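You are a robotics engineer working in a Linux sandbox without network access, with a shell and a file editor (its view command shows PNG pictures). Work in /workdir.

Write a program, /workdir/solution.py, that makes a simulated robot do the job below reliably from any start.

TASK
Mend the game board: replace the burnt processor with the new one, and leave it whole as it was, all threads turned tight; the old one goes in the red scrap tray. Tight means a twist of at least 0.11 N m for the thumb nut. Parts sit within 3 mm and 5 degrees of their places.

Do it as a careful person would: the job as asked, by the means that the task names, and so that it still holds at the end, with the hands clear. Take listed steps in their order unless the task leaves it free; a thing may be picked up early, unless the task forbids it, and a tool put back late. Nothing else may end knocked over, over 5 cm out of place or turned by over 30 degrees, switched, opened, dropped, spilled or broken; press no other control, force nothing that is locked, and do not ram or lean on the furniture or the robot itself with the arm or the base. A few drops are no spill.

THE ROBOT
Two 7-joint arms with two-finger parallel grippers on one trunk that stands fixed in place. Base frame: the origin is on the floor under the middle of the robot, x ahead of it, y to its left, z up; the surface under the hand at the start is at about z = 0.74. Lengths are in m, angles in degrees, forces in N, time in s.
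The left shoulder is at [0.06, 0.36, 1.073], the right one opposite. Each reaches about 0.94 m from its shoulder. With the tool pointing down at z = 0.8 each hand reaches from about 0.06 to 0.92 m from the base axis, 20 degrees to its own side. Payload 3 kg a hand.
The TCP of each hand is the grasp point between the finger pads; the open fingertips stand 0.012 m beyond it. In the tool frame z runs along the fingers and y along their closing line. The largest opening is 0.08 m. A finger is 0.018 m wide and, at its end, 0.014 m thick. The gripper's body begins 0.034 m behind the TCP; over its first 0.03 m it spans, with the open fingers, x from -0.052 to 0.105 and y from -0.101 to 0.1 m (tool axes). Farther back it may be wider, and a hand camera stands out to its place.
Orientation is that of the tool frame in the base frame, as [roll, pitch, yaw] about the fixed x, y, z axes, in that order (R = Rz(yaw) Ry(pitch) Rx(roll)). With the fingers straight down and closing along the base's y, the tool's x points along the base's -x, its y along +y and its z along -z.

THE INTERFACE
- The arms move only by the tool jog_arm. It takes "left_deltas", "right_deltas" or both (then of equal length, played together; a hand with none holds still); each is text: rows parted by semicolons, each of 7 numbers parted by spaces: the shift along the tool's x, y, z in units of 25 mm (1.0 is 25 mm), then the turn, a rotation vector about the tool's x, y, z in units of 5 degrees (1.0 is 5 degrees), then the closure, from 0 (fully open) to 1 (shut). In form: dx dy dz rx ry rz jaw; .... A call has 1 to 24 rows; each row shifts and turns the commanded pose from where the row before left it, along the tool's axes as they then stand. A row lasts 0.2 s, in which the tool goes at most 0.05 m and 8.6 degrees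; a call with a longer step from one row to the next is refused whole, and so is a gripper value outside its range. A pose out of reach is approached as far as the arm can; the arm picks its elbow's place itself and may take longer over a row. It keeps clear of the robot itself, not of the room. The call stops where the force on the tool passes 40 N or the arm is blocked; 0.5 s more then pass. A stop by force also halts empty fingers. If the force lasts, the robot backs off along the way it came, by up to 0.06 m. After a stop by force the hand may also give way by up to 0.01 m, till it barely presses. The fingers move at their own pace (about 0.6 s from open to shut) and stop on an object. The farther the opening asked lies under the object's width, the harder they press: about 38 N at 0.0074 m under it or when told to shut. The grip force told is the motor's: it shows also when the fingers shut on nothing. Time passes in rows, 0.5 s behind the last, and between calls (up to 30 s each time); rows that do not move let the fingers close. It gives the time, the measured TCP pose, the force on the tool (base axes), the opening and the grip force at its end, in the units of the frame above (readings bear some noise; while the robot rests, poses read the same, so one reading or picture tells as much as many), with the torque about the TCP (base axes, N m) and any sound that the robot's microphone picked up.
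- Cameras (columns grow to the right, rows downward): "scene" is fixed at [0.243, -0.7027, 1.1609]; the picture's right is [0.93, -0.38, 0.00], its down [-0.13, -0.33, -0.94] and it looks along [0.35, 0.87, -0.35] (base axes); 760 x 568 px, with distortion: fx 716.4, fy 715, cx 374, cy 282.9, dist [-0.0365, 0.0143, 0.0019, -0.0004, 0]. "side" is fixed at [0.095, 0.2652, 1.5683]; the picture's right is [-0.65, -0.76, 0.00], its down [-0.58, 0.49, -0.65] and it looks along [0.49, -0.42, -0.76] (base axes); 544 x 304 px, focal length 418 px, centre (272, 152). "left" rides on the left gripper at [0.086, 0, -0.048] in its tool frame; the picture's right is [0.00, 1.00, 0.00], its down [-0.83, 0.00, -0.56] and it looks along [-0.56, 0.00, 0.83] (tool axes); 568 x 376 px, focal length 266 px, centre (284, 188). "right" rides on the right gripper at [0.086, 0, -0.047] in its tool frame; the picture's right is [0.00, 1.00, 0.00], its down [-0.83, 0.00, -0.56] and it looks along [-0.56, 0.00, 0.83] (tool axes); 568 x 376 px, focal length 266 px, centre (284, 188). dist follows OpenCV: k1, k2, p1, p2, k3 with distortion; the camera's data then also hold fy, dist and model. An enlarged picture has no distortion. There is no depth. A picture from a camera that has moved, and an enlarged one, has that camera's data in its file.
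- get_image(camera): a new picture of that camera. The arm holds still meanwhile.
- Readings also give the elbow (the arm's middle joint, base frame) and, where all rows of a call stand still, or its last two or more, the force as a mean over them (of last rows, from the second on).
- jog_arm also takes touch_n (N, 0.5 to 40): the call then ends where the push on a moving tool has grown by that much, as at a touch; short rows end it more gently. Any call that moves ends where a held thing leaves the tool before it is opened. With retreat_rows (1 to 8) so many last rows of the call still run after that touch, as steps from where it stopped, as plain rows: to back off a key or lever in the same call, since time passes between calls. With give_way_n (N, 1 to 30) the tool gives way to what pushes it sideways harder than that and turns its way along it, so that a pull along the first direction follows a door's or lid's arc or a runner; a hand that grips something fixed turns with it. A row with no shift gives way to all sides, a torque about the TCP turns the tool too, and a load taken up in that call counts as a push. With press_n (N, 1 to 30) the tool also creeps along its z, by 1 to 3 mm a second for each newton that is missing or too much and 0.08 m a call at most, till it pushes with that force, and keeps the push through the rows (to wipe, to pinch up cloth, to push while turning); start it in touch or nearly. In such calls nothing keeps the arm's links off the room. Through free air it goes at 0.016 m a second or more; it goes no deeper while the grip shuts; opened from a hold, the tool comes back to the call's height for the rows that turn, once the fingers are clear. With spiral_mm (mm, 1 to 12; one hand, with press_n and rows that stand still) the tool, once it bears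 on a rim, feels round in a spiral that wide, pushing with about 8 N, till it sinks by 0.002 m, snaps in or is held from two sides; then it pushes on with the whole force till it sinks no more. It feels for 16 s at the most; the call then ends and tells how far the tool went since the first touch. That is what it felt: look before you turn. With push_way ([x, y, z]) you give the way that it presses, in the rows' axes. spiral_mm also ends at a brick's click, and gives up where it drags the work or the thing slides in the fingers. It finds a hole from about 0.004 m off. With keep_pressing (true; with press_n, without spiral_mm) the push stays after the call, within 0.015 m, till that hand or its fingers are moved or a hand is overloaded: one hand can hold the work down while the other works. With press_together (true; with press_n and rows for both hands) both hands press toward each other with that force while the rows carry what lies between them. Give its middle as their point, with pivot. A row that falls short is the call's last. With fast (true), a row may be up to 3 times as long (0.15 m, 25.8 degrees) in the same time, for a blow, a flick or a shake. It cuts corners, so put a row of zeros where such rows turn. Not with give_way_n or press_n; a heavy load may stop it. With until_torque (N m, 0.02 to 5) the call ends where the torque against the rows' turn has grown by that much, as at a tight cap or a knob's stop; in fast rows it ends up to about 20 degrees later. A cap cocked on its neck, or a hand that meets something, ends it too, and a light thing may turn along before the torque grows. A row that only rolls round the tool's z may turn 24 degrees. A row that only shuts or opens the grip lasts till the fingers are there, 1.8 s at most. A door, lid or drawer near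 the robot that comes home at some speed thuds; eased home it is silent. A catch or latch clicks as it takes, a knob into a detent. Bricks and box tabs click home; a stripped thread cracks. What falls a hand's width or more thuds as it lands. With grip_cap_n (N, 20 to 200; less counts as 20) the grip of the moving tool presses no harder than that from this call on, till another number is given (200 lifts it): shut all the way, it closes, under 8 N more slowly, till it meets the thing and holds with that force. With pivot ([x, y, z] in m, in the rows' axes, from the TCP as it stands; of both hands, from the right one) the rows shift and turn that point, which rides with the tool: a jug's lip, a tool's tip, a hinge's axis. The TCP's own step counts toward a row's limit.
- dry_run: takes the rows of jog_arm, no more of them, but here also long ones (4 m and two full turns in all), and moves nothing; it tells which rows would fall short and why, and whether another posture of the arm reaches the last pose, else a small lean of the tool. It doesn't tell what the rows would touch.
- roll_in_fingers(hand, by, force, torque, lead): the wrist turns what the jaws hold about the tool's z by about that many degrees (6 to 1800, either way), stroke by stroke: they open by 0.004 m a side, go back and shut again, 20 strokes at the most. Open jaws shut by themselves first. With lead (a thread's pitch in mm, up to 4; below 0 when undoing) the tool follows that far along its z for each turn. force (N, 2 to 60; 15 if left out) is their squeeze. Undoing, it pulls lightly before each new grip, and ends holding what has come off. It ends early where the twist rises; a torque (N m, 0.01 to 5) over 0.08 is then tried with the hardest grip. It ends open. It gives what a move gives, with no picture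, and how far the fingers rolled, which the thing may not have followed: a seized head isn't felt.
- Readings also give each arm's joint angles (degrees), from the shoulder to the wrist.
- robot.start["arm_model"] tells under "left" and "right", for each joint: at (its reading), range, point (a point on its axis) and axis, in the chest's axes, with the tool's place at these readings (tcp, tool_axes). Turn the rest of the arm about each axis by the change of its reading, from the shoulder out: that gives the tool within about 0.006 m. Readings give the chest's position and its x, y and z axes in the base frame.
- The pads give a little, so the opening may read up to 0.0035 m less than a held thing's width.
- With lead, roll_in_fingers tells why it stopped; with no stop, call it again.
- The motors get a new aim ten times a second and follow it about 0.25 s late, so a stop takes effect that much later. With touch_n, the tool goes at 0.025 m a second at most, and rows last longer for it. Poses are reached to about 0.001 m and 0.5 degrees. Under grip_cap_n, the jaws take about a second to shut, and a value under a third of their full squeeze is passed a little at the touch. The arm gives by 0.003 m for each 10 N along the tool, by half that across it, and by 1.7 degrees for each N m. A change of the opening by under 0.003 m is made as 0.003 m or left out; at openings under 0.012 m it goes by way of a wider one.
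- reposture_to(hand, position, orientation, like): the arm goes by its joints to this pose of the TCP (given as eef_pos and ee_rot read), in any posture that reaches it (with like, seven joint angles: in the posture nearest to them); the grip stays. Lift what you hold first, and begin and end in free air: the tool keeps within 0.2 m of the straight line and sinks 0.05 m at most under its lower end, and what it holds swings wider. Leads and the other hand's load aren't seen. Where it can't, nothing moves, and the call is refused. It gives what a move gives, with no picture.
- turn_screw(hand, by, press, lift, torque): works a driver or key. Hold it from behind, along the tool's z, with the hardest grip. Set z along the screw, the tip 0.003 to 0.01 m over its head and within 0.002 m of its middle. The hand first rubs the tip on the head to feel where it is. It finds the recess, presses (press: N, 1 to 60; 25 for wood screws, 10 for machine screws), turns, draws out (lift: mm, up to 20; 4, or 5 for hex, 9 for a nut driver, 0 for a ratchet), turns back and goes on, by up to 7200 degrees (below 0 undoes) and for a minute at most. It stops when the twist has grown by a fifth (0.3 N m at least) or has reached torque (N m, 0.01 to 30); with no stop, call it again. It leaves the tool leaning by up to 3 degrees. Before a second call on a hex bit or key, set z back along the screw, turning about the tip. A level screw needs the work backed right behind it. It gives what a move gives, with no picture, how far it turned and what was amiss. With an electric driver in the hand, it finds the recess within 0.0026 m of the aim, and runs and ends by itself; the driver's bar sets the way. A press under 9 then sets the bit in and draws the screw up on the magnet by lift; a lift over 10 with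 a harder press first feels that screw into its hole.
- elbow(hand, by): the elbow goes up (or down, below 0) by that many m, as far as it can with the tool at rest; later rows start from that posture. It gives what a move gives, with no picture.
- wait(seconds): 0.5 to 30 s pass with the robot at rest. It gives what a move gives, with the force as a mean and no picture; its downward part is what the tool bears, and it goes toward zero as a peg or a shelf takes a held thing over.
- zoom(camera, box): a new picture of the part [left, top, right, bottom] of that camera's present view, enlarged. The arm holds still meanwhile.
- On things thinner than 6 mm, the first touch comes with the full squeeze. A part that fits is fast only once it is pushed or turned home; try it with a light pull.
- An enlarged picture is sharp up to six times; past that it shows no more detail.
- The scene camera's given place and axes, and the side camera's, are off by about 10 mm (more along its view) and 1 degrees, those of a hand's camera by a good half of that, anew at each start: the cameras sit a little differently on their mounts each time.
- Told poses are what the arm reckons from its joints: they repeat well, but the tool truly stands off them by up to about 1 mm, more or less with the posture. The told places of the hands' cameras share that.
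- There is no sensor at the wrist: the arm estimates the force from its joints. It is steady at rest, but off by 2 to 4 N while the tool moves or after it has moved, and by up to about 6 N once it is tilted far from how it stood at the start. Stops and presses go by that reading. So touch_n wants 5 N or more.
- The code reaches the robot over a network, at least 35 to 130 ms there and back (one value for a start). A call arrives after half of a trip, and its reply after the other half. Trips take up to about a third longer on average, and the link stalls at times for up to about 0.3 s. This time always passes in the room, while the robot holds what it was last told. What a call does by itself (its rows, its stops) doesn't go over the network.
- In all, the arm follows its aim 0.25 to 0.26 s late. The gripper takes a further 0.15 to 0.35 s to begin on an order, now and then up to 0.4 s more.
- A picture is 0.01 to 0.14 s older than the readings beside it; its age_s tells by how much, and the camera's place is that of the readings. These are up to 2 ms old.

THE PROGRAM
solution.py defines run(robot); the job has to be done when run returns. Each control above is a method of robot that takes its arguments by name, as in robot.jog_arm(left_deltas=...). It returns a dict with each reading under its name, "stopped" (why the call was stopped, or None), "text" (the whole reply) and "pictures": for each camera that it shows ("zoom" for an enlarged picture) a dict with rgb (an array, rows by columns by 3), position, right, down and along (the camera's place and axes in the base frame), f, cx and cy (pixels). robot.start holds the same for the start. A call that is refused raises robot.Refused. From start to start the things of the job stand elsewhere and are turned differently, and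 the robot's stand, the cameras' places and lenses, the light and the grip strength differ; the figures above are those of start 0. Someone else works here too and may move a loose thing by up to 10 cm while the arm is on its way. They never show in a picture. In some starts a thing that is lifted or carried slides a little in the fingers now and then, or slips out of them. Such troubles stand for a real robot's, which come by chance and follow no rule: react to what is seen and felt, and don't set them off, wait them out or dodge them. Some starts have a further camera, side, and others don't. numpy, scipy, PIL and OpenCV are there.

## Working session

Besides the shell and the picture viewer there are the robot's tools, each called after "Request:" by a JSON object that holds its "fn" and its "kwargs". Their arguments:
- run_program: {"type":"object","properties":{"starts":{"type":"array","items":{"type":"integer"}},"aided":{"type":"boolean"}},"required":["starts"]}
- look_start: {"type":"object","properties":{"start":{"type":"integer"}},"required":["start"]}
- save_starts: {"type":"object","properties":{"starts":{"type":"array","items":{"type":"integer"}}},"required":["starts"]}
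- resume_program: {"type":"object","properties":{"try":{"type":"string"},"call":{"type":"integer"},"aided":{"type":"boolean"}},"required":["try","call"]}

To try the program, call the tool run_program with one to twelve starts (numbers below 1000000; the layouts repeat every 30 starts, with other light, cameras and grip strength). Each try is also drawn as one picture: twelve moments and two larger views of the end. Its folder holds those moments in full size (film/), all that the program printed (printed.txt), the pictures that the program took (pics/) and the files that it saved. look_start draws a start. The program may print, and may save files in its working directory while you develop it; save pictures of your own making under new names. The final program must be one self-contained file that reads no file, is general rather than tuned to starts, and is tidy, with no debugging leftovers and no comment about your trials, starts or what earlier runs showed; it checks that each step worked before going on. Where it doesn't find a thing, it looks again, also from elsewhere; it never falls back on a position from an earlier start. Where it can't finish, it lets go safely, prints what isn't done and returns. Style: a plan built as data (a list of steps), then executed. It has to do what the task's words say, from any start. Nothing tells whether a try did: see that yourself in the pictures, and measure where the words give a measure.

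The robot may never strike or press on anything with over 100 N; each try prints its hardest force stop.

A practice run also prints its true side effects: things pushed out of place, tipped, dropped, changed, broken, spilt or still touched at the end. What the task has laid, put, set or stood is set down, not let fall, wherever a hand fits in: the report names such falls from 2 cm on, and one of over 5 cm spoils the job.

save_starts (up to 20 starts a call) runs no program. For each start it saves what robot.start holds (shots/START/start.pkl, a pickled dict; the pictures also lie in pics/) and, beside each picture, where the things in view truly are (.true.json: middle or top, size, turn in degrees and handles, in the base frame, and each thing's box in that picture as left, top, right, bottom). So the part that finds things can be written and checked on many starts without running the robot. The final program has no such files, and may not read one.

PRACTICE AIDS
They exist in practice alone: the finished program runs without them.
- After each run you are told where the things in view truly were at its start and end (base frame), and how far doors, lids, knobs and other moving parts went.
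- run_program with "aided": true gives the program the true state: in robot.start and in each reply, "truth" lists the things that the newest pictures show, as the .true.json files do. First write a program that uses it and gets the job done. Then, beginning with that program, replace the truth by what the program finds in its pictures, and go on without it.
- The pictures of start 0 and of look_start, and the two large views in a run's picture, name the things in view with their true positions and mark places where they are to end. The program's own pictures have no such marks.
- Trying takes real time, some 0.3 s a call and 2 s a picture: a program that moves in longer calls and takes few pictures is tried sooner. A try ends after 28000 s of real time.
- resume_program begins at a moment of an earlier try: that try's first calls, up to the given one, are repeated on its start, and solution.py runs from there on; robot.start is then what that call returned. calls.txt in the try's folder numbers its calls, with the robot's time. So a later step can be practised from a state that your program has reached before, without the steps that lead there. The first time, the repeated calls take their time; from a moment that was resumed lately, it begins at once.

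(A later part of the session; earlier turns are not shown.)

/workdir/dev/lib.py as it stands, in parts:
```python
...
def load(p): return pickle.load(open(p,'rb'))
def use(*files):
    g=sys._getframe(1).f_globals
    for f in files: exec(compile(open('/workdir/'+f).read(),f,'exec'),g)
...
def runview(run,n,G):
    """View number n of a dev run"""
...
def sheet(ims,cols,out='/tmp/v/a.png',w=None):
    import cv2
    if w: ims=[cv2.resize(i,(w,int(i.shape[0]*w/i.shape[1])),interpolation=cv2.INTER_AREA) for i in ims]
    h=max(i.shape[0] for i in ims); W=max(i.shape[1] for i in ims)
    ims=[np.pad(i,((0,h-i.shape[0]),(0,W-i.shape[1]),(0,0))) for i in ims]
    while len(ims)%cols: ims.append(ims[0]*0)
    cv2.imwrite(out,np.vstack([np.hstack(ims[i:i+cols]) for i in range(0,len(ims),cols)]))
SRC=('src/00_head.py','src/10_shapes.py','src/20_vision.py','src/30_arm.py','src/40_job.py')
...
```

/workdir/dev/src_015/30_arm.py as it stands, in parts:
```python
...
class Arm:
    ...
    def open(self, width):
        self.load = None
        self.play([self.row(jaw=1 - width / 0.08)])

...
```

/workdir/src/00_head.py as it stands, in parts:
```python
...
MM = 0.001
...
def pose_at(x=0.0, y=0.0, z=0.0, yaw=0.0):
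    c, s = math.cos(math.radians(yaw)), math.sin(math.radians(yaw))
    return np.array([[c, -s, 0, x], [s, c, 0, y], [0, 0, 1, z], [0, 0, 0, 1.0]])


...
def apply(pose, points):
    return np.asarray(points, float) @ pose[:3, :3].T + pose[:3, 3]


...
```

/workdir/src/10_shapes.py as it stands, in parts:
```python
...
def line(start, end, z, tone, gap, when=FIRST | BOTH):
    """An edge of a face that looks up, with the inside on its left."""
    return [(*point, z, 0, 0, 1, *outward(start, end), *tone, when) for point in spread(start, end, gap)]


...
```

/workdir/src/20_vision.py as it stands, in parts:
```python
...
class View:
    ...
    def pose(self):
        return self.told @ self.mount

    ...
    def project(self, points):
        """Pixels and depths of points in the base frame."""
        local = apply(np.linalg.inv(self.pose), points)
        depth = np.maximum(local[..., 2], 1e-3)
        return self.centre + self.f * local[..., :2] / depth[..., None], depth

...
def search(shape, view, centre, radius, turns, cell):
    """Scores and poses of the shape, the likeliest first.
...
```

```bash
cd /workdir; ls dev; cat dev/lib.py; cat dev/spy.py; cat dev/ev.sh
```

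```text
base.py
e1.py
e2.py
e3.py
e4.py
e5.py
e6.py
e7.py
e8.py
e9.py
ev.sh
geo.py
lib.py
m0.py
sheet.py
spy.py
src_015
t1.py
t10.py
t11.py
t12.py
t13.py
t14.py
t15.py
t16.py
t17.py
t18.py
t19.py
t2.py
t20.py
t21.py
t22.py
t23.py
t24.py
t25.py
t26.py
t27.py
t28.py
t29.py
t3.py
t30.py
t31.py
t32.py
t33.py
t4.py
t5.py
t6.py
t7.py
t8.py
t9.py
x1.py
x2.py
x3.py
import pickle,sys,time,glob,json
def load(p): return pickle.load(open(p,'rb'))
def use(*files):
    g=sys._getframe(1).f_globals
    for f in files: exec(compile(open('/workdir/'+f).read(),f,'exec'),g)
def overlay(view,shape,pose,k=2,span=1.0):
    import cv2,numpy as np
    im=cv2.resize(view.rgb[:,:,::-1].astype(np.uint8),None,fx=k,fy=k,interpolation=cv2.INTER_CUBIC)
    sh=shape.seen_from(view.pose[:3,3],pose)[0]; px,_=view.project(shape.points[sh]@pose[:3,:3].T+pose[:3,3]); m=view.match(shape,pose,span*.001)
    for p,f,mi,pi in zip(px,m.found,m.miss,m.pitch):
        c=(0,255,0) if f and abs(mi)<max(.6,.0003*pi) else (0,160,255) if f else (0,0,255)
        if abs(p).max()<3000: cv2.circle(im,(int(((p[0]+.5)*k-.5)*16),int(((p[1]+.5)*k-.5)*16)),14,c,-1,cv2.LINE_AA,4)
    return im
def thing(tr,name): return [t for t in tr if t['name']==name]
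import numpy as np
from scipy.spatial.transform import Rotation
OFF=np.array([[0,1,0],[-.8264,0,-.5631],[-.5631,0,.8264]])@np.array([.0857,0,-.0478])
def tool(d):
    r=d['read']; side=d['side']; T=np.eye(4); T[:3,:3]=Rotation.from_euler('xyz',r[side+'_ee_rot'],degrees=True).as_matrix(); T[:3,3]=r[side+'_eef_pos']; return T
def runview(run,n,G):
    """View number n of a dev run"""
    from PIL import Image
    k,d=[(k,v) for k,v in enumerate(load(f'/workdir/runs/{run}/views.pkl')) if v['n']==n][0]
    fs=sorted((int(f.split('/')[-1].split('_')[0]),f) for f in glob.glob(f'/workdir/runs/{run}/pics/*.png'))
    f=[f for i,f in fs if i][k]
    v=G['View'].__new__(G['View']); v.rgb=np.asarray(Image.open(f).convert('RGB'),np.float32); v.blurred={}
    v.f,v.centre,v.told,v.mount=d['f'],d['centre'],d['told'],d['mount']; v.truth=d['truth']; v.tcp=d['tcp']; v.d=d
    return v
def sheet(ims,cols,out='/tmp/v/a.png',w=None):
    import cv2
    if w: ims=[cv2.resize(i,(w,int(i.shape[0]*w/i.shape[1])),interpolation=cv2.INTER_AREA) for i in ims]
    h=max(i.shape[0] for i in ims); W=max(i.shape[1] for i in ims)
    ims=[np.pad(i,((0,h-i.shape[0]),(0,W-i.shape[1]),(0,0))) for i in ims]
    while len(ims)%cols: ims.append(ims[0]*0)
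    cv2.imwrite(out,np.vstack([np.hstack(ims[i:i+cols]) for i in range(0,len(ims),cols)]))
SRC=('src/00_head.py','src/10_shapes.py','src/20_vision.py','src/30_arm.py','src/40_job.py')
np.set_printoptions(precision=2,suppress=True,linewidth=170)
import re
def logfits(run,shape,pat=None):
    """(view number, start pose numbers, end pose numbers, share, context line) of the fits in a log"""
    out=[]; ctx=''
    for l in open(f'/workdir/runs/{run}/log.txt'):
        m=re.search(r' (examine|check_hold|nut_height) (left|right)',l)
        if m: ctx=l.strip()
        m=re.search(r'fit %s \[view(\d+)\] \((.*?)\) => \((.*?)\) ([\d.]+)'%shape,l)
        if m and (pat is None or re.search(pat,ctx)):
            num=lambda s:[float(x.lstrip('yt')) for x in s.split()]
            out.append((int(m[1]),num(m[2]),num(m[3]),float(m[4]),ctx))
    return out
def drops(pat='014_*'):
    return [(f.split('/')[-2],d) for f in sorted(glob.glob(f'/workdir/runs/{pat}/drops.pkl')) for d in load(f)]


# ======================= development logging (not part of the final program)
import pickle as _pk, time as _tm, traceback as _tb
_L = open("log.txt", "w")
_S = dict(t=0.0, n=0, truth=None, views=[], depth=0)
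def _log(*a):
    print("%6.1f %4d " % (_S["t"], _S["n"]) + "  " * _S["depth"] + " ".join(str(x) for x in a), file=_L, flush=True)
def _p(pose):
    if pose is None: return "None"
    return "(%.1f %.1f %.1f y%.1f t%.1f)" % (*(pose[:3, 3] * 1e3), yaw_of(pose), tilt_of(pose))
def _fmt(x):
    if isinstance(x, np.ndarray) and x.shape == (4, 4): return _p(x)
    if isinstance(x, Part): return "<%s %s>" % (x.name, x.place)
    if isinstance(x, Arm): return x.side
    if isinstance(x, View): return "view%d" % x.number
    if isinstance(x, Shape): return [k for k, v in globals().items() if v is x][0]
    if isinstance(x, (float, np.floating)): return "%.4f" % x
    if isinstance(x, (list, tuple)): return "[" + " ".join(_fmt(v) for v in x[:5]) + "]"
    if isinstance(x, np.ndarray): return np.array2string(x, precision=3, suppress_small=True, threshold=8).replace("\n", "")
    return str(x)
class _Robot:
    def __init__(s, robot):
        s.robot, s.start, s.Refused = robot, robot.start, robot.Refused
        s.truth(robot.start)
    def truth(s, r):
        tr = r.get("truth")
        if not tr: return
        _S["truth"] = tr
        things = tr["things"] if isinstance(tr, dict) else tr
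        seen = _S.setdefault("seen", {})
        k = {}
        for t in things:
            if "centre" not in t or "yaw" not in t: continue
            k[t["name"]] = k.get(t["name"], 0) + 1
            key = t["name"] + str(k[t["name"]])
            val = "%s yaw %.0f tilt %s" % ([round(v * 1e3) for v in t["centre"]], t["yaw"] + 90, t.get("tilt"))
            if seen.get(key) != val:
                seen[key] = val; _log("      TRUTH", key, val)
    def __getattr__(s, name):
        def call(**kw):
            _S["n"] += 1
            r = getattr(s.robot, name)(**kw)
            _S["t"] = r.get("time", _S["t"])
            side = "left" if "left_deltas" in kw or kw.get("hand") == "left" else "right"
            if name in ("get_image", "zoom"):
                s.truth(r)
            else:
                rows = kw.get(side + "_deltas", "")
                opts = {k: v for k, v in kw.items() if not k.endswith("deltas")}
                _log("  . %s %s n%d %s -> %s w%.1f g%.0f F%s M%.2f j7 %.0f %s" % (name[:4], side[0], rows.count(";") + 1, opts or "",
                     np.round(np.array(r[side + "_eef_pos"]) * 1e3, 1).tolist(), r[side + "_width"] * 1e3, r[side + "_grasp_force"],
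                     np.round(r[side + "_ft_force"], 1).tolist(), r[side + "_moment"][2], r[side + "_joint angles"][6], "STOP " + r["stopped"] if r["stopped"] else ""))
                extra = [l for l in r["text"].split("\n") if l and not l.startswith(("left_", "right_", "time", "chest"))]
                if extra and (name != "jog_arm" or "sound" in r["text"].lower() or "reach" in r["text"] or "press_n" in kw or "heard" in r["text"]): _log("    text:", " | ".join(extra)[:400])
            return r
        return call
_vi = View.__init__
def _view_init(self, picture, tcp, offset, mount):
    _vi(self, picture, tcp, offset, mount)
    self.number = _S["n"]
    _S["views"].append(dict(n=_S["n"], told=self.told, mount=mount, f=self.f, centre=self.centre, truth=_S["truth"], tcp=np.array(tcp)))
View.__init__ = _view_init
def _wrap(owner, name, quiet=False):
    f = getattr(owner, name) if owner else globals()[name]
    def g(*a, **k):
        args = " ".join(_fmt(x) for x in (a[1:] if owner else a))
        if not quiet: _log(name, args)
        _S["depth"] += 1; t0 = _tm.process_time()
        try:
            r = f(*a, **k)
        except Exception as e:
            _S["depth"] -= 1; _log("!!", name, type(e).__name__, e); raise
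        _S["depth"] -= 1
        if quiet: _log(name, args, "=>", _fmt(r), "cpu%.1f" % (_tm.process_time() - t0))
        elif r is not None: _log(name, "=>", _fmt(r))
        if name == "check_hold": _log("hold", _p(a[-1].hold), twist_of(a[-1].hold)[3:].round(3))
        if name == "track_board": _log("board", _p(a[0].board))
        if name == "calibrate": _log("board", _p(a[0].board), "mount", (twist_of(a[1].mount) * ([1e3] * 3 + [57.3] * 3)).round(2))
        if name == "settle": _log("settled", ((a[0].pose - a[1])[:3, 3] * 1e3).round(2), "yaw %.2f tilt %.2f" % (wrapped(yaw_of(a[0].pose) - yaw_of(a[1])), tilt_of(a[0].pose)))
        return r
    if owner: setattr(owner, name, g)
    else: globals()[name] = g
    return f, g
_swap = {}
for _n, _f in list(vars(Job).items()):
    if callable(_f) and not _n.startswith("_") and _n not in ("survey", "use", "arm_for", "ready"):
        _a, _b = _wrap(Job, _n); _swap[_a] = _b
PLAN = [(s[0], _swap.get(s[1], s[1]), *s[2:]) for s in PLAN]
for _n in ("settle", "feel"): _wrap(Arm, _n)
for _n in ("find", "tray_kind"): _wrap(None, _n, True)
_fit = fit
def fit(shape, pose, views, *a, **k):
    r = _fit(shape, pose, views, *a, **k)
    import sys
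    if sys._getframe(1).f_code.co_name not in ("find", "<listcomp>"):
        _log("fit", _fmt(shape), _fmt(views), _p(pose), "=>", _p(r[0]), "%.2f" % r[1])
    return r
_run = run
def run(robot):
    try:
        _run(_Robot(robot))
        print("sim time %.0f, calls %d" % (_S["t"], _S["n"]))
    except Exception:
        _log(_tb.format_exc()); print(_tb.format_exc()[-600:])
    finally:
        _pk.dump(_S["views"], open("views.pkl", "wb"))
#!/bin/sh
# ev.sh run pattern before after : log round each match, without noise
cut -c1-${5:-170} /workdir/runs/$1/log.txt | grep -v "TRUTH \(game\|yellow\|orange\|pink\|red\|teal\|brown\|large\|button\)\|fit BOARD\|track_board\|find BOARD" | sed 's/   */  /g; s/the commanded pose.*//' | grep -m${6:-1} -B$3 -A$4 "$2"
```

```bash
cd /workdir && cat dev/x2.py; echo ------; cat dev/x3.py; echo -----; cat dev/t26.py; echo -----; cat dev/t29.py; echo -----; cat dev/t30.py; echo ----; cat dev/t33.py; ls runs
```

```text
def run(robot):
    robot = _Robot(robot)
    try:
        job = Job(robot); rng = np.random.default_rng(int(abs(robot.start["pictures"]["scene"]["position"][0]) * 1e4)); out = []
        job.find_board()
        for name in job.parts:
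            part = job.parts[name]
            try:
                arm = job.unscrew(part) if part.shape is NUT else job.fetch(part)
                here = arm.aim
                if name == "new processor": goal = job.board; start = rng.uniform(0.0, 0.2)
                else:
                    goal = job.free_spot(arm) if name != "burnt processor" else job.board @ pose_at(0.05, 0.25)
                    a = rng.uniform(-0.6, 0.6); d = goal[:2, 3] - here[:2, 3]; d = np.array([[np.cos(a), -np.sin(a)], [np.sin(a), np.cos(a)]]) @ d
                    goal = pose_at(*(here[:2, 3] + d))
                d = goal[:2, 3] - here[:2, 3]; L = np.linalg.norm(d); d /= L
                dist = L - rng.uniform(0.03, 0.14) if name == "new processor" else rng.uniform(0.03, 0.14)
                at = arm.within_reach(pose_at(*(here[:2, 3] + d * (dist - 0.03)), here[2, 3]))
                if part.shape is not NUT and name != "new processor": at[:3, :3] = here[:3, :3]
                arm.move(at); arm.load = None
                step = arm.aim[:3, :3].T @ np.r_[d, 0] * rng.uniform(0.004, 0.016)
                arm.play([arm.row(step, jaw=1 - (part.width + 0.004) / 0.08)] * 6)
            except Dropped:
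                _log("NATURAL DROP")
            part.place = "gone"; arm.load = None
            arm.open(0.08); arm.move(raised(arm.aim, 0.04)); arm.look()
            nm = {"fan": "cooling fan"}.get(name, "thumb nut" if part.shape is NUT else name)
            tr = _S["truth"]; tr = tr["things"] if isinstance(tr, dict) else tr
            c = [t for t in tr if t["name"] == nm and all(np.linalg.norm(np.array(t["centre"]) - o["t"]["centre"]) > 0.004 for o in out)
                 and np.linalg.norm(np.array(t["centre"]) - (job.board @ job.parts["second nut"].seat)[:3, 3] - (0, 0, 0.005)) > 0.004]
            if not c: _log("NOT IN VIEW", name); continue
            t = c[0]; P = pose_at(*t["centre"]); vs = []
            for wrist in (40, -50, -140):
                arm.travel(arm.with_wrist(arm.within_reach(pose_at(*t["centre"][:2], 0.85)), wrist), 0.85)
                v = arm.look(); z = arm.zoom(v, Shape(box(0, 0, *[part.width * 1500] * 2, 0, ANY), 0, 1, 0), P); vs.append((v.number, z.number))
            out.append(dict(name=name, t=t, views=vs, board=job.board))
            b = apply(np.linalg.inv(job.board), t["centre"]) * 1e3
            _log("LANDED", name, b[:2].round(), t["foot_top_z"], "tilt", t["tilt"])
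            _pk.dump(out, open("drops.pkl", "wb"))
    except Exception:
        _log(_tb.format_exc())
    finally:
        _pk.dump(_S["views"], open("views.pkl", "wb"))
------

def run(robot):
    robot = _Robot(robot)
    out = []
    try:
        job = Job(robot); L, R = job.arms
        def shot(tag, centre, half):
            p = robot.get_image(camera="scene")["pictures"]["scene"]
            d = np.array(centre) - p["position"]; u = p["cx"] + p["f"] * (d @ p["right"]) / (d @ p["along"]); v = p["cy"] + p["f"] * (d @ p["down"]) / (d @ p["along"])
            h = p["f"] * half / (d @ p["along"])
            z = robot.zoom(camera="scene", box=[int(max(0, u - h * 1.33)), int(max(0, v - h)), int(min(760, u + h * 1.33)), int(min(568, v + h))])["pictures"]["zoom"]
            out.append((tag, z, L.pose, R.pose))
        job.rest(L)
        cam = np.array(robot.start["pictures"]["scene"]["position"])
        P = np.array([0.45, -0.15, 0.97]); az = math.degrees(math.atan2(*(P - cam)[1::-1]))
        R.jaw = 1 - 0.028 / 0.08
        for yaw in (az - 90, az):
            R.travel(pose_at(*P, yaw), 0.97); R.play([R.row()])
            shot("hand", P + (0, 0, 0.06), 0.11)
        # handover poses
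        M = np.array([0.42, 0.0, 1.0])
        for giver, taker in ((L, R), (R, L)):
            poses = {}
            for arm in (giver, taker):
                up = pose_at(*(M + (0, 0.2 * arm.sign, 0)), -90 * arm.sign if arm is giver else 0)
                arm.travel(up, 1.0)
            for arm in (giver, taker):
                arm.jaw = 1 - 0.028 / 0.08
                p = pose_of(M, (-math.pi / 2 * arm.sign, 0, 0)) @ pose_at(yaw=-90 * arm.sign if arm is giver else 0)
                poses[arm] = p
                target = p @ pose_at(z=0.05)
                change = twist_of(between(arm.aim, target)); n = 17
                _log("stop", arm.play(arm.path_rows(arm.aim, target, list((1 - np.cos(np.arange(1, n + 1) * math.pi / n)) / 2))))
                _log("err", (twist_of(between(target, arm.pose)) * ([1e3] * 3 + [57.3] * 3)).round(1))
                r = robot.wait(seconds=0.5); _log("joints", r[arm.side + "_joint angles"], r[arm.side + "_elbow"])
            shot("face", M, 0.3)
            giver.jaw = 1 - 0.017 / 0.08
            for arm, d in ((giver, 0.0), (taker, 0.03), (taker, 0.015), (taker, 0.0)):
                target = poses[arm] @ pose_at(z=d); n = 8
                try:
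                    _log("stop", arm.play(arm.path_rows(arm.aim, target, list(np.arange(1, n + 1) / n)), touch_n=6))
                except Trouble as t:
                    _log("trouble", t)
                _log("err", (twist_of(between(target, arm.pose)) * ([1e3] * 3 + [57.3] * 3)).round(1))
            shot("met", M, 0.06)
            taker.shut(); _log("width", taker.width)
            shot("shut", M, 0.06)
            taker.open(0.04)
            for arm in (taker, giver):
                target = poses[arm] @ pose_at(z=0.05); arm.play(arm.path_rows(arm.aim, target, [.25, .5, .75, 1]))
            for arm in (taker, giver):
                up = pose_at(*(M + (0, 0.2 * arm.sign, 0)), -90 * arm.sign if arm is giver else 0); n = 17
                arm.play(arm.path_rows(arm.aim, up, list((1 - np.cos(np.arange(1, n + 1) * math.pi / n)) / 2)))
                r = robot.wait(seconds=0.5); _log("joints", r[arm.side + "_joint angles"], r[arm.side + "_elbow"])
    except Exception:
        _log(_tb.format_exc())
    finally:
        _pk.dump(out, open("shots.pkl", "wb"))
-----
# local any-way finder on the drop data
from lib import *
use(*SRC[:3])
SH={'nut':NUT,'guard':GUARD,'fan':FAN,'sink':SINK,'processor':PROCESSOR}
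if __name__=='__main__':
  ims=[]; res={}
  for i,(run,d) in enumerate(drops()):
    kind=d['name'].split()[-1]; rng=np.random.default_rng(i)
    if kind not in sys.argv[1].split(',') and str(i) not in sys.argv[1].split(','): continue
    shape=SH[kind]; t=d['t']; c=np.array(t['centre']); t0=time.time()
    vs=[runview(run,z,globals()) for w,z in d['views']]
    hyp=[]; own=[]
    for v in vs:
        ray=c-v.pose[:3,3]; ctr=c+ray/ray[2]*rng.uniform(-.007,.007)+[*rng.uniform(-.003,.003,2),0]
        f=guesses(shape,v,ctr); hyp+=[p for _,p in f[:3]]; own.append("%.2f/t%.0f"%(f[0][0],tilt_of(f[0][1])))
    J=sorted([agreed(shape,[p],vs) for p in hyp],key=lambda f:-f[0])
    s,p=J[0]; alt=[q for q in J if tilt_of(between(p,q[1]))>20]
    e=(shape.middle(p)-c)*1e3; res[i]=p
    ok=np.linalg.norm(e)<3 and abs(tilt_of(p)-t['tilt'])<8
    print(i,kind[:4],'t%d'%t['tilt'],'->%.0f'%tilt_of(p),'e%.1f'%np.linalg.norm(e),'s%.2f'%s,'alt%.2f'%alt[0][0] if alt else '',*own,'' if ok else 'BAD')
    if not ok or len(sys.argv)>2: ims+=[overlay(v,shape,p,1) for v in vs]
  if ims: sheet(ims[:24],6,w=320,out='/tmp/v/%s.png'%sys.argv[1][:3])
-----
from lib import *
use(*SRC[:3])
D=drops()
NUD=[pose_of(np.array(n[:3])*MM*k,np.radians(n[3:])*k) for n in ((4.85,0,0,0,0,0),(0,4,0,0,0,0),(0,0,6,0,0,0),(0,0,0,12,0,0),(0,0,0,0,12,0)) for k in (-1,1)]
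for i in (37,23,30,77,16,56,70):
  for seed in range(2):
    run,d=D[i]; shape=SINK; t=d['t']; c=np.array(t['centre']); rng=np.random.default_rng(i+100*seed)
    vs=[runview(run,z,globals()) for w,z in d['views']]; hyp=[]
    for v in vs:
        ray=c-v.pose[:3,3]; ctr=c+ray/ray[2]*rng.uniform(-.009,.009)+[*rng.uniform(-.003,.003,2),0]
        hyp+=[p for _,p in guesses(shape,v,ctr)[:3]]
    s,p=agreed(shape,hyp,vs); out=[]
    for k in range(4):
        out.append("s%.2f t%.0f e%.1f"%(s,tilt_of(p),np.linalg.norm(shape.middle(p)-c)*1e3))
        s,p=agreed(shape,[p]+[p@pose_at(z=shape.height)@n@pose_at(z=-shape.height) for n in NUD],vs)
    print(i,t['tilt'],out)
-----
# coarse stage on wide views, gated by the not-green density
from lib import *
use(*SRC[:3])
SH={'nut':NUT,'guard':GUARD,'fan':FAN,'sink':SINK,'processor':PROCESSOR}
def density(view,shape,points):
    r,g,b=np.moveaxis(cv2.GaussianBlur(view.rgb,(0,0),1)+6,-1,0)
    px,depth=view.project(points)
    m=cv2.GaussianBlur(((g<1.2*r)|(b>1.3*g)).astype(np.float32),(0,0),0.3*shape.radius*view.f/np.median(depth))
    return cv2.remap(m,*px.T[:,None].astype(np.float32),cv2.INTER_LINEAR)[0]
for i,(run,d) in enumerate(drops()):
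    kind=d['name'].split()[-1]; rng=np.random.default_rng(i)
    if kind not in sys.argv[1].split(',') and str(i) not in sys.argv[1].split(','): continue
    shape=SH[kind]; t=d['t']; c=np.array(t['centre']); t0=time.time()
    v=runview(run,d['views'][i%3][0],globals())
    cell=max(shape.cell,shape.radius/float(sys.argv[2])); peaks=[]
    o=c+[*rng.uniform(-.017,.017,2),0]; ray=o-v.pose[:3,3]; dz=rng.uniform(-.008,.008)
    for k in (-1,0,1):
        z=c[2]+dz+k*.017
        if z>.742: peaks+=search_any_way(shape,v,o+ray/ray[2]*(z-o[2]),0.03,cell)
    peaks=sorted(peaks,key=lambda p:-p[0])[:20000]
    den=density(v,shape,np.array([shape.middle(p) for _,p in peaks]))
    out=[]
    for P in (peaks,sorted([(s*w,p) for (s,p),w in zip(peaks,den)],key=lambda p:-p[0])):
        C=distinct(shape,P,30,20); k=cell/MM
        F=[fit(shape,p,[v],LOOSE,(3*k,2.5*k,2*k,1.5*k,k,1,.7))[0] for _,p in C]; E=[evidence(shape,p,v) for p in F]
        px=v.project(c); good=[np.linalg.norm(v.project(shape.middle(p))[0]-px[0])*px[1]/v.f*1e3<4 for p in F]
        b=int(np.argmax(E)); gi=[j for j in range(len(F)) if good[j] and E[j]>.8*max(E)]
        out.append('rank %s best %.2f %s t%.0f junk %.2f'%(gi[0] if gi else None,E[b],'ok' if good[b] else 'BAD',tilt_of(F[b]),max([e for e,g in zip(E,good) if not g]+[0])))
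    print(i,kind[:4],'t%d'%t['tilt'],*out,'%.0fs'%(time.time()-t0),sep=' | ',flush=True)
----
from lib import *
use(*SRC[:3])
run='015_start13'
L=[l for l in open(f'/workdir/runs/{run}/log.txt') if re.search(r' board \(',l)]
BL=[(0,-20,150,230,14),(-72,-20,6,230,17),(72,-20,6,230,17),(0,0,38,38,20),(9,-82,82,36,18),(-48,-86,9,30,23),(-23,-112,20,10,26),(27,-112,20,10,26),(58,-96,10,22,26)]
ims=[]
for k in map(int,sys.argv[1].split(',')):
    l=L[k]; n=int(l.split()[1]); b=[float(x.lstrip('yt')) for x in re.search(r'board \((.*?)\)',l)[1].split()]
    B=pose_at(*np.array(b[:3])*MM,b[3]); v=runview(run,n,globals()); K=2.5
    im=cv2.resize(v.rgb[:,:,::-1].astype(np.uint8),None,fx=K,fy=K,interpolation=cv2.INTER_CUBIC)
    for x,y,dx,dy,top in BL:
        px=(v.project(apply(B,np.array([(*c,top) for c in square(dx,dy,x,y)])*MM))[0]+.5)*K
        cv2.polylines(im,[px.astype(np.int32)],True,(0,255,255),1)
    ims.append(im[:620,200:1300])
sheet(ims,2,w=950)
003_start0
004_start0
005_start0
006_start0
006_start30
006_start60
006_start90
007_start0
008_start0
009_start0
010_start0
011_start0
011_start1
011_start11
011_start2
011_start4
011_start7
012_start0
012_start2
012_start3
013_start3
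014_start0
014_start1
014_start10
014_start11
014_start12
014_start2
014_start3
014_start4
014_start5
014_start6
014_start7
014_start8
015_start13
015_start14
015_start15
015_start16
015_start17
015_start18
015_start19
015_start20
015_start21
015_start22
015_start23
015_start24
016_start0
```

```bash
cd /workdir && for s in 18 19 20 22 24; do echo "== $s"; grep -n "left the tool\|Dropped\|shifted" runs/015_start$s/log.txt | cut -c1-200 | grep -v "^.*!! " | head; cat runs/015_start$s/printed.txt | cut -c1-150| head -12; done; grep -h "TRUTH" runs/015_start13/log.txt | head -40 | cut -c1-150
```

```text
== 18
1134: 667.8  481           . jog_ l n11  -> [592.6, 17.6, 840.9] w4.8 g0 F[-1.8, -0.4, -0.9] M-0.11 j7 41 STOP stopped in row 8 (left hand): the held thing left the tool; the commanded pose is now the
  trouble: the second nut slipped out of the hand
  trouble: the second nut isn't where it was seen
  trouble: the second nut isn't where it was seen
  trouble: the second nut isn't where it was seen
  trouble: the second nut isn't where it was seen
Not done: screw the second nut tight
sim time 784, calls 625
== 19
  trouble: the first nut slipped out of the hand
  trouble: the first nut is nowhere to be seen
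  trouble: the first nut is nowhere to be seen
  trouble: the first nut is nowhere to be seen
  trouble: the first nut is nowhere to be seen
Not done: take off the first nut; take off the second nut; take off the fan guard; take off the fan; take off the heat sink; put the burnt processor i
sim time 239, calls 199
== 20
400: 320.1  176         . jog_ r n5  -> [484.1, -84.4, 788.8] w43.3 g0 F[0.9, -0.2, 1.7] M-0.04 j7 38 STOP stopped in row 4 (right hand): the held thing left the tool; the commanded pose is now the me
401: 320.1  176           text: right joints allow a turn about the tool's z of: [130.0, -280.0] | heard: thud | stopped in row 4 (right hand): the held thing left the tool; the commanded pose is now 
  trouble: the fan slipped out of the hand
The board is mended.
sim time 959, calls 643
== 22
  trouble: the new processor slipped out of the hand
  trouble: the grip missed the fan guard
  trouble: the second nut isn't where it was seen
  trouble: the second nut isn't where it was seen
  trouble: the second nut isn't where it was seen
The board is mended.
sim time 993, calls 719
== 24
394: 300.2  168         . jog_ r n5  -> [475.3, -154.7, 770.1] w43.7 g0 F[0.1, -0.3, 1.4] M0.15 j7 34 STOP stopped in row 5 (right hand): the held thing left the tool; the commanded pose is now the me
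  trouble: the fan slipped out of the hand
  trouble: the grip missed the first nut
The board is mended.
sim time 883, calls 609
   0.0    0       TRUTH game board1 [562, -7, 776] yaw -21 tilt 0
   0.0    0       TRUTH heat sink1 [570, 12, 775] yaw -21 tilt 0
   0.0    0       TRUTH cooling fan1 [569, 12, 792] yaw -21 tilt 0
   0.0    0       TRUTH fan guard1 [570, 12, 803] yaw -21 tilt 0
   0.0    0       TRUTH new processor1 [592, -278, 756] yaw -27 tilt 0
   0.0    0       TRUTH thumb nut1 [558, 38, 811] yaw -21 tilt 0
   0.0    0       TRUTH thumb nut2 [581, -14, 811] yaw -21 tilt 0
   0.0    0       TRUTH burnt processor1 [570, 12, 761] yaw -21 tilt 0
   0.0    0       TRUTH red scrap tray1 [611, 218, 755] yaw -2 tilt 0
   0.0    0       TRUTH game board leaflet1 [811, -94, 873] yaw 3 tilt 0
   0.0    0       TRUTH pink spares tray1 [592, -278, 755] yaw -27 tilt 0
   0.0    0       TRUTH large green button1 [898, -294, 1309] yaw 0 tilt 0
   0.0    0       TRUTH large orange button1 [898, -350, 1309] yaw 0 tilt 0
   0.0    0       TRUTH button tray1 [930, -350, 1305] yaw 0 tilt 0
  72.0   46               TRUTH heat sink1 [569, 12, 775] yaw -21 tilt 0
  72.0   46               TRUTH fan guard1 [569, 12, 803] yaw -21 tilt 0
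  72.0   46               TRUTH thumb nut1 [558, 37, 813] yaw -32 tilt 0
  72.0   46               TRUTH burnt processor1 [569, 12, 761] yaw -21 tilt 0
 103.6   60               TRUTH thumb nut1 [558, 38, 815] yaw 61 tilt 0
 133.8   78           TRUTH thumb nut1 [409, 26, 832] yaw -69 tilt 0
 143.7   86               TRUTH thumb nut1 [409, 26, 745] yaw -69 tilt 0
 181.2  101               TRUTH thumb nut2 [581, -14, 813] yaw -39 tilt 0
 211.8  113               TRUTH thumb nut2 [581, -14, 815] yaw 30 tilt 0
 251.6  126           TRUTH thumb nut2 [439, 106, 832] yaw 68 tilt 0
 261.6  134                 TRUTH thumb nut2 [440, 106, 745] yaw 68 tilt 0
 277.6  150           TRUTH fan guard1 [469, 167, 829] yaw 0 tilt 0
 287.8  158                 TRUTH fan guard1 [468, 167, 743] yaw 0 tilt 0
 304.1  174           TRUTH cooling fan1 [386, -39, 835] yaw 0 tilt 0
 313.9  182                 TRUTH cooling fan1 [386, -39, 747] yaw 0 tilt 0
 331.9  198           TRUTH heat sink1 [375, 86, 836] yaw -1 tilt 0
 342.1  206           TRUTH heat sink1 [375, 87, 750] yaw 0 tilt 0
 364.5  225           TRUTH burnt processor1 [616, 222, 832] yaw 0 tilt 0
 364.5  225           TRUTH teal handheld1 [570, 610, 749] yaw 90 tilt 0
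 380.7  235             TRUTH burnt processor1 [616, 222, 748] yaw 0 tilt 0
 423.0  276               TRUTH new processor1 [568, 13, 822] yaw -21 tilt 0
 438.6  290               TRUTH new processor1 [568, 12, 822] yaw -22 tilt 1
 458.3  303             TRUTH new processor1 [569, 11, 761] yaw -20 tilt 0
 486.8  328               TRUTH heat sink1 [569, 10, 829] yaw -21 tilt 0
 486.8  329                 TRUTH heat sink1 [570, 10, 829] yaw -21 tilt 0
 500.0  340             TRUTH heat sink1 [569, 11, 775] yaw -21 tilt 0
```

```bash
cd /workdir && grep -h "LANDED\|NATURAL" runs/014_*/log.txt | cut -c13-120 | sort | awk '{$1=$1};1' | head -100
```

```text
LANDED burnt processor [ 4. 64.] [0.756, 0.764] tilt 180
LANDED burnt processor [ 5. 37.] [0.754, 0.762] tilt 0
LANDED burnt processor [ 8. 53.] [0.754, 0.765] tilt 7
LANDED burnt processor [ 8. 63.] [0.756, 0.764] tilt 0
LANDED burnt processor [-22. 124.] [0.74, 0.748] tilt 0
LANDED burnt processor [-9. 68.] [0.756, 0.764] tilt 0
LANDED burnt processor [16. 34.] [0.754, 0.762] tilt 0
LANDED burnt processor [25. 48.] [0.754, 0.764] tilt 6
LANDED burnt processor [33. 34.] [0.754, 0.762] tilt 0
LANDED burnt processor [39. 87.] [0.753, 0.767] tilt 171
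LANDED fan [-1. 0.] [0.785, 0.8] tilt 0
LANDED fan [-109. -7.] [0.74, 0.775] tilt 19
LANDED fan [-112. 103.] [0.74, 0.79] tilt 90
LANDED fan [-117. 3.] [0.746, 0.761] tilt 0
LANDED fan [-135. 2.] [0.74, 0.755] tilt 180
LANDED fan [-61. 25.] [0.754, 0.779] tilt 12
LANDED fan [-68. 20.] [0.754, 0.771] tilt 2
LANDED fan [-86. -65.] [0.74, 0.771] tilt 19
LANDED fan [-93. 3.] [0.74, 0.772] tilt 20
LANDED fan [-96. 30.] [0.74, 0.769] tilt 13
LANDED fan [61. 42.] [0.754, 0.804] tilt 90
LANDED fan [72. 14.] [0.74, 0.78] tilt 30
LANDED fan guard [-106. 26.] [0.74, 0.752] tilt 175
LANDED fan guard [-106. -36.] [0.74, 0.746] tilt 0
LANDED fan guard [-115. 45.] [0.74, 0.746] tilt 0
LANDED fan guard [-118. -7.] [0.74, 0.746] tilt 180
LANDED fan guard [-55. -9.] [0.754, 0.76] tilt 0
LANDED fan guard [-56. 20.] [0.754, 0.76] tilt 0
LANDED fan guard [-58. -16.] [0.754, 0.76] tilt 0
LANDED fan guard [-73. 32.] [0.74, 0.769] tilt 160
LANDED fan guard [-86. 23.] [0.74, 0.772] tilt 154
LANDED fan guard [-95. 24.] [0.74, 0.765] tilt 162
LANDED fan guard [-97. 32.] [0.74, 0.764] tilt 19
LANDED fan guard [118. 27.] [0.74, 0.761] tilt 166
LANDED first nut [-115. 0.] [0.74, 0.751] tilt 0
LANDED first nut [-115. -2.] [0.74, 0.751] tilt 0
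LANDED first nut [-120. -38.] [0.74, 0.751] tilt 0
LANDED first nut [-121. 58.] [0.74, 0.751] tilt 0
LANDED first nut [-123. -15.] [0.74, 0.751] tilt 0
LANDED first nut [-126. -16.] [0.736, 0.758] tilt 39
LANDED first nut [-127. 86.] [0.74, 0.751] tilt 0
LANDED first nut [-48. 9.] [0.754, 0.765] tilt 0
LANDED first nut [-89. 38.] [0.74, 0.751] tilt 0
LANDED first nut [-94. -21.] [0.74, 0.751] tilt 180
LANDED first nut [101. -18.] [0.74, 0.751] tilt 0
LANDED first nut [129. 8.] [0.74, 0.751] tilt 0
LANDED heat sink [ -6. -49.] [0.757, 0.78] tilt 176
LANDED heat sink [-100. 59.] [0.743, 0.775] tilt 11
LANDED heat sink [-109. 8.] [0.761, 0.781] tilt 0
LANDED heat sink [-144. -16.] [0.74, 0.775] tilt 19
LANDED heat sink [-31. -24.] [0.754, 0.79] tilt 21
LANDED heat sink [-43. -37.] [0.754, 0.782] tilt 170
LANDED heat sink [-45. -40.] [0.754, 0.774] tilt 180
LANDED heat sink [-65. -12.] [0.754, 0.774] tilt 0
LANDED heat sink [-73. -38.] [0.749, 0.777] tilt 172
LANDED heat sink [-95. 54.] [0.74, 0.782] tilt 21
LANDED heat sink [49. 64.] [0.753, 0.777] tilt 176
LANDED heat sink [68. -9.] [0.754, 0.774] tilt 0
LANDED new processor [ 3. -48.] [0.754, 0.762] tilt 0
LANDED new processor [ 59. -186.] [0.74, 0.748] tilt 0
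LANDED new processor [ 79. -102.] [0.74, 0.765] tilt 27
LANDED new processor [ 92. -100.] [0.74, 0.749] tilt 178
LANDED new processor [ -16. -177.] [0.74, 0.748] tilt 180
LANDED new processor [ 104. -100.] [0.74, 0.748] tilt 180
LANDED new processor [ 30. -86.] [0.757, 0.765] tilt 0
LANDED new processor [ 40. -90.] [0.757, 0.765] tilt 0
LANDED new processor [ 50. -20.] [0.774, 0.782] tilt 0
LANDED new processor [-23. -89.] [0.757, 0.765] tilt 0
LANDED second nut [ 3. -17.] [0.802, 0.824] tilt 90
LANDED second nut [ 41. -10.] [0.754, 0.765] tilt 0
LANDED second nut [-100. -2.] [0.737, 0.759] tilt 90
LANDED second nut [-102. -38.] [0.74, 0.751] tilt 180
LANDED second nut [-124. 98.] [0.737, 0.759] tilt 90
LANDED second nut [-37. -57.] [0.754, 0.765] tilt 0
LANDED second nut [-56. -31.] [0.754, 0.765] tilt 0
LANDED second nut [-62. -9.] [0.754, 0.765] tilt 0
LANDED second nut [-64. -82.] [0.75, 0.773] tilt 90
LANDED second nut [-99. 14.] [0.74, 0.751] tilt 180
LANDED second nut [1. 1.] [0.802, 0.825] tilt 90
LANDED second nut [102. 33.] [0.74, 0.751] tilt 0
```

```bash
cd /workdir/dev && cat > t34.py <<'E'
from lib import *
use(*SRC[:3])
run='015_start13'
L=[l for l in open(f'/workdir/runs/{run}/log.txt') if re.search(r' board \(',l)]
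ims=[]
for k in map(int,sys.argv[1].split(',')):
    l=L[k]; n=int(l.split()[1]); b=[float(x.lstrip('yt')) for x in re.search(r'board \((.*?)\)',l)[1].split()]
    B=pose_at(*np.array(b[:3])*MM,b[3]); v=runview(run,n,globals())
    print(n,apply(np.linalg.inv(B),v.pose[:3,3])*1e3)
    K=3; xs=np.arange(-95*K,95*K)/K; ys=np.arange(-160*K,120*K)/K
    X,Y=np.meshgrid(xs,ys,indexing='ij')
    px,_=v.project(apply(B,np.dstack([X,Y,X*0+14])*MM))
    im=cv2.remap(v.rgb[:,:,::-1].astype(np.uint8),px[...,0].astype(np.float32),px[...,1].astype(np.float32),cv2.INTER_CUBIC)
    for x in range(-80,81,20): cv2.line(im,(0,(x+95)*K),(8,(x+95)*K),(0,255,255)); cv2.putText(im,str(x),(10,(x+95)*K+4),0,.4,(0,255,255))
    for y in range(-140,101,20): cv2.line(im,((y+160)*K,0),((y+160)*K,8),(0,255,255)); cv2.putText(im,str(y),((y+160)*K-12,20),0,.4,(0,255,255))
    ims.append(im)
sheet(ims,2)
E
python3 t34.py 0,1; cd ..; python3 - <<'E'
import json,glob,numpy as np
for s in (0,1,2,5,10,25,27):
    fs=glob.glob(f'shots/{s}/pics/*scene.true.json')
    if not fs: print(s,'none'); continue
    t=json.load(open(fs[0])); t=t['things'] if isinstance(t,dict) else t
    for x in t:
        if 'leaflet' in x['name'] or x['name']=='heat sink': print(s,{k:v for k,v in x.items() if k not in('box',)})
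E
```

```text
8 [-83.47  -0.57 182.88]
23 [ 77.74 -45.04 237.73]
0 {'name': 'heat sink', 'centre': [0.487, 0.003, 0.775], 'size': [0.05, 0.05, 0.02], 'yaw': -90.0, 'tilt': 0, 'foot_top_z': [0.765, 0.785]}
0 {'name': 'game board leaflet', 'centre': [0.824, -0.029, 0.873], 'size': [0.42, 0.193, 0.265], 'yaw': -78.0, 'tilt': 0, 'foot_top_z': [0.74, 1.005]}
1 {'name': 'heat sink', 'centre': [0.507, -0.048, 0.775], 'size': [0.05, 0.05, 0.02], 'yaw': -122.0, 'tilt': 0, 'foot_top_z': [0.765, 0.785]}
1 {'name': 'game board leaflet', 'centre': [0.846, -0.207, 0.873], 'size': [0.42, 0.193, 0.265], 'yaw': -90.0, 'tilt': 0, 'foot_top_z': [0.74, 1.005]}
2 {'name': 'heat sink', 'centre': [0.506, 0.129, 0.775], 'size': [0.05, 0.05, 0.02], 'yaw': -56.0, 'tilt': 0, 'foot_top_z': [0.765, 0.785]}
2 {'name': 'game board leaflet', 'centre': [0.837, 0.139, 0.873], 'size': [0.42, 0.193, 0.265], 'yaw': -86.0, 'tilt': 0, 'foot_top_z': [0.74, 1.005]}
5 {'name': 'heat sink', 'centre': [0.665, 0.037, 0.775], 'size': [0.05, 0.05, 0.02], 'yaw': -93.0, 'tilt': 0, 'foot_top_z': [0.765, 0.785]}
10 {'name': 'heat sink', 'centre': [0.512, 0.066, 0.775], 'size': [0.05, 0.05, 0.02], 'yaw': -144.0, 'tilt': 0, 'foot_top_z': [0.765, 0.785]}
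10 {'name': 'game board leaflet', 'centre': [0.875, 0.019, 0.873], 'size': [0.42, 0.193, 0.265], 'yaw': -99.0, 'tilt': 0, 'foot_top_z': [0.74, 1.005]}
25 {'name': 'heat sink', 'centre': [0.471, -0.112, 0.775], 'size': [0.05, 0.05, 0.02], 'yaw': -32.0, 'tilt': 0, 'foot_top_z': [0.765, 0.785]}
25 {'name': 'game board leaflet', 'centre': [0.857, -0.098, 0.873], 'size': [0.42, 0.193, 0.265], 'yaw': -79.0, 'tilt': 0, 'foot_top_z': [0.74, 1.005]}
27 {'name': 'heat sink', 'centre': [0.644, 0.123, 0.775], 'size': [0.05, 0.05, 0.02], 'yaw': -41.0, 'tilt': 0, 'foot_top_z': [0.765, 0.785]}
```

View /tmp/v/a.png

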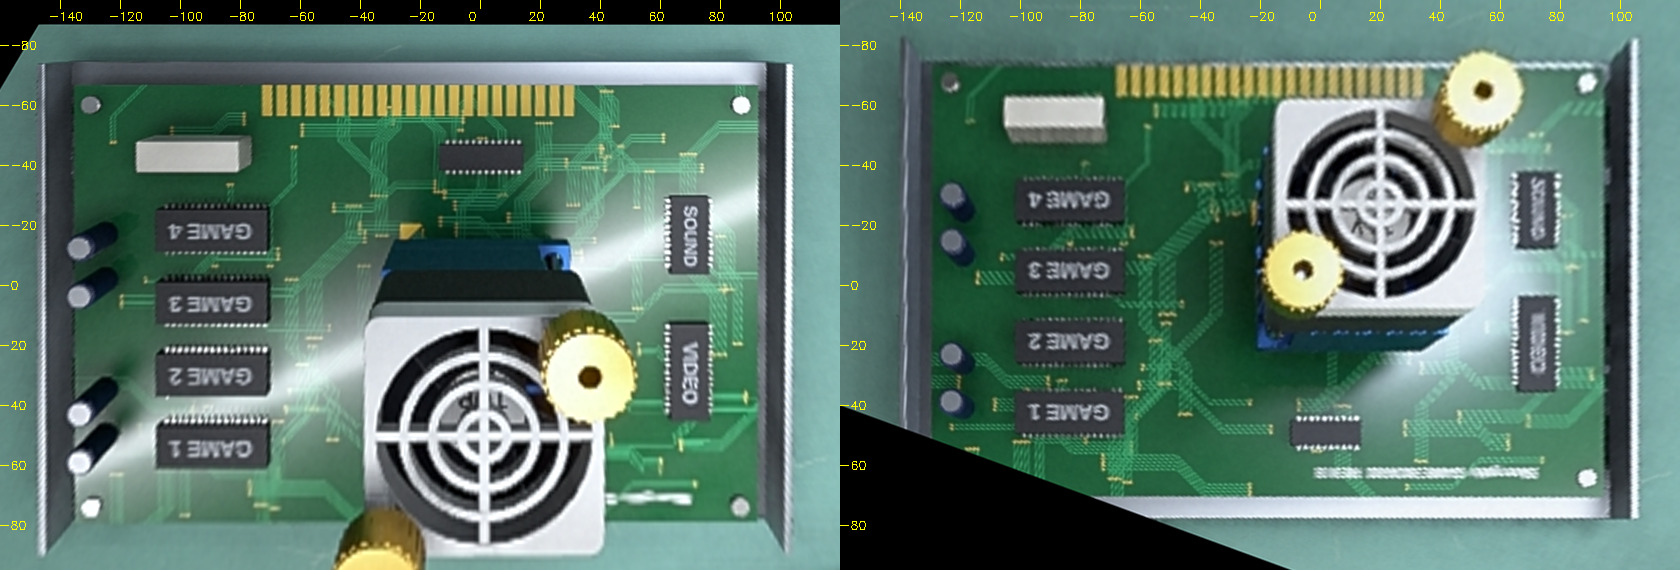

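```bash
cd /workdir/dev && grep -c " board (" ../runs/015_start13/log.txt; python3 t34.py 4,16; python3 - <<'E'
import json,glob,numpy as np
for s in range(30):
    L=None;K=None
    for f in glob.glob(f'../shots/{s}/pics/*.true.json'):
        t=json.load(open(f)); t=t['things'] if isinstance(t,dict) else t
        for x in t:
            if 'leaflet' in x['name']: L=x
            if x['name']=='heat sink': K=x
    if L and K:
        a=np.radians(L['yaw']+90); n=np.array([np.cos(a),np.sin(a)]); d=np.array(L['centre'][:2])-K['centre'][:2]
        print(s,'foot %.0f'%((d@n-.0965)*1e3),'yaw',L['yaw']+90,end=' | ')
E
```

```text
31
60 [-83.68   1.45 170.07]
303 [-82.71   3.64 176.21]
0 foot 226 yaw 12.0 | 1 foot 242 yaw 0.0 | 2 foot 234 yaw 4.0 | 4 foot 214 yaw -6.0 | 6 foot 136 yaw 14.0 | 7 foot 116 yaw 0.0 | 10 foot 269 yaw -9.0 | 11 foot 171 yaw 15.0 | 13 foot 139 yaw 3.0 | 14 foot 172 yaw -6.0 | 16 foot 217 yaw 10.0 | 18 foot 260 yaw -2.0 | 21 foot 181 yaw 2.0 | 22 foot 164 yaw 8.0 | 23 foot 130 yaw 2.0 | 25 foot 285 yaw 11.0 | 26 foot 151 yaw -5.0 | 28 foot 223 yaw -14.0 | 29 foot 201 yaw 9.0 | 
```

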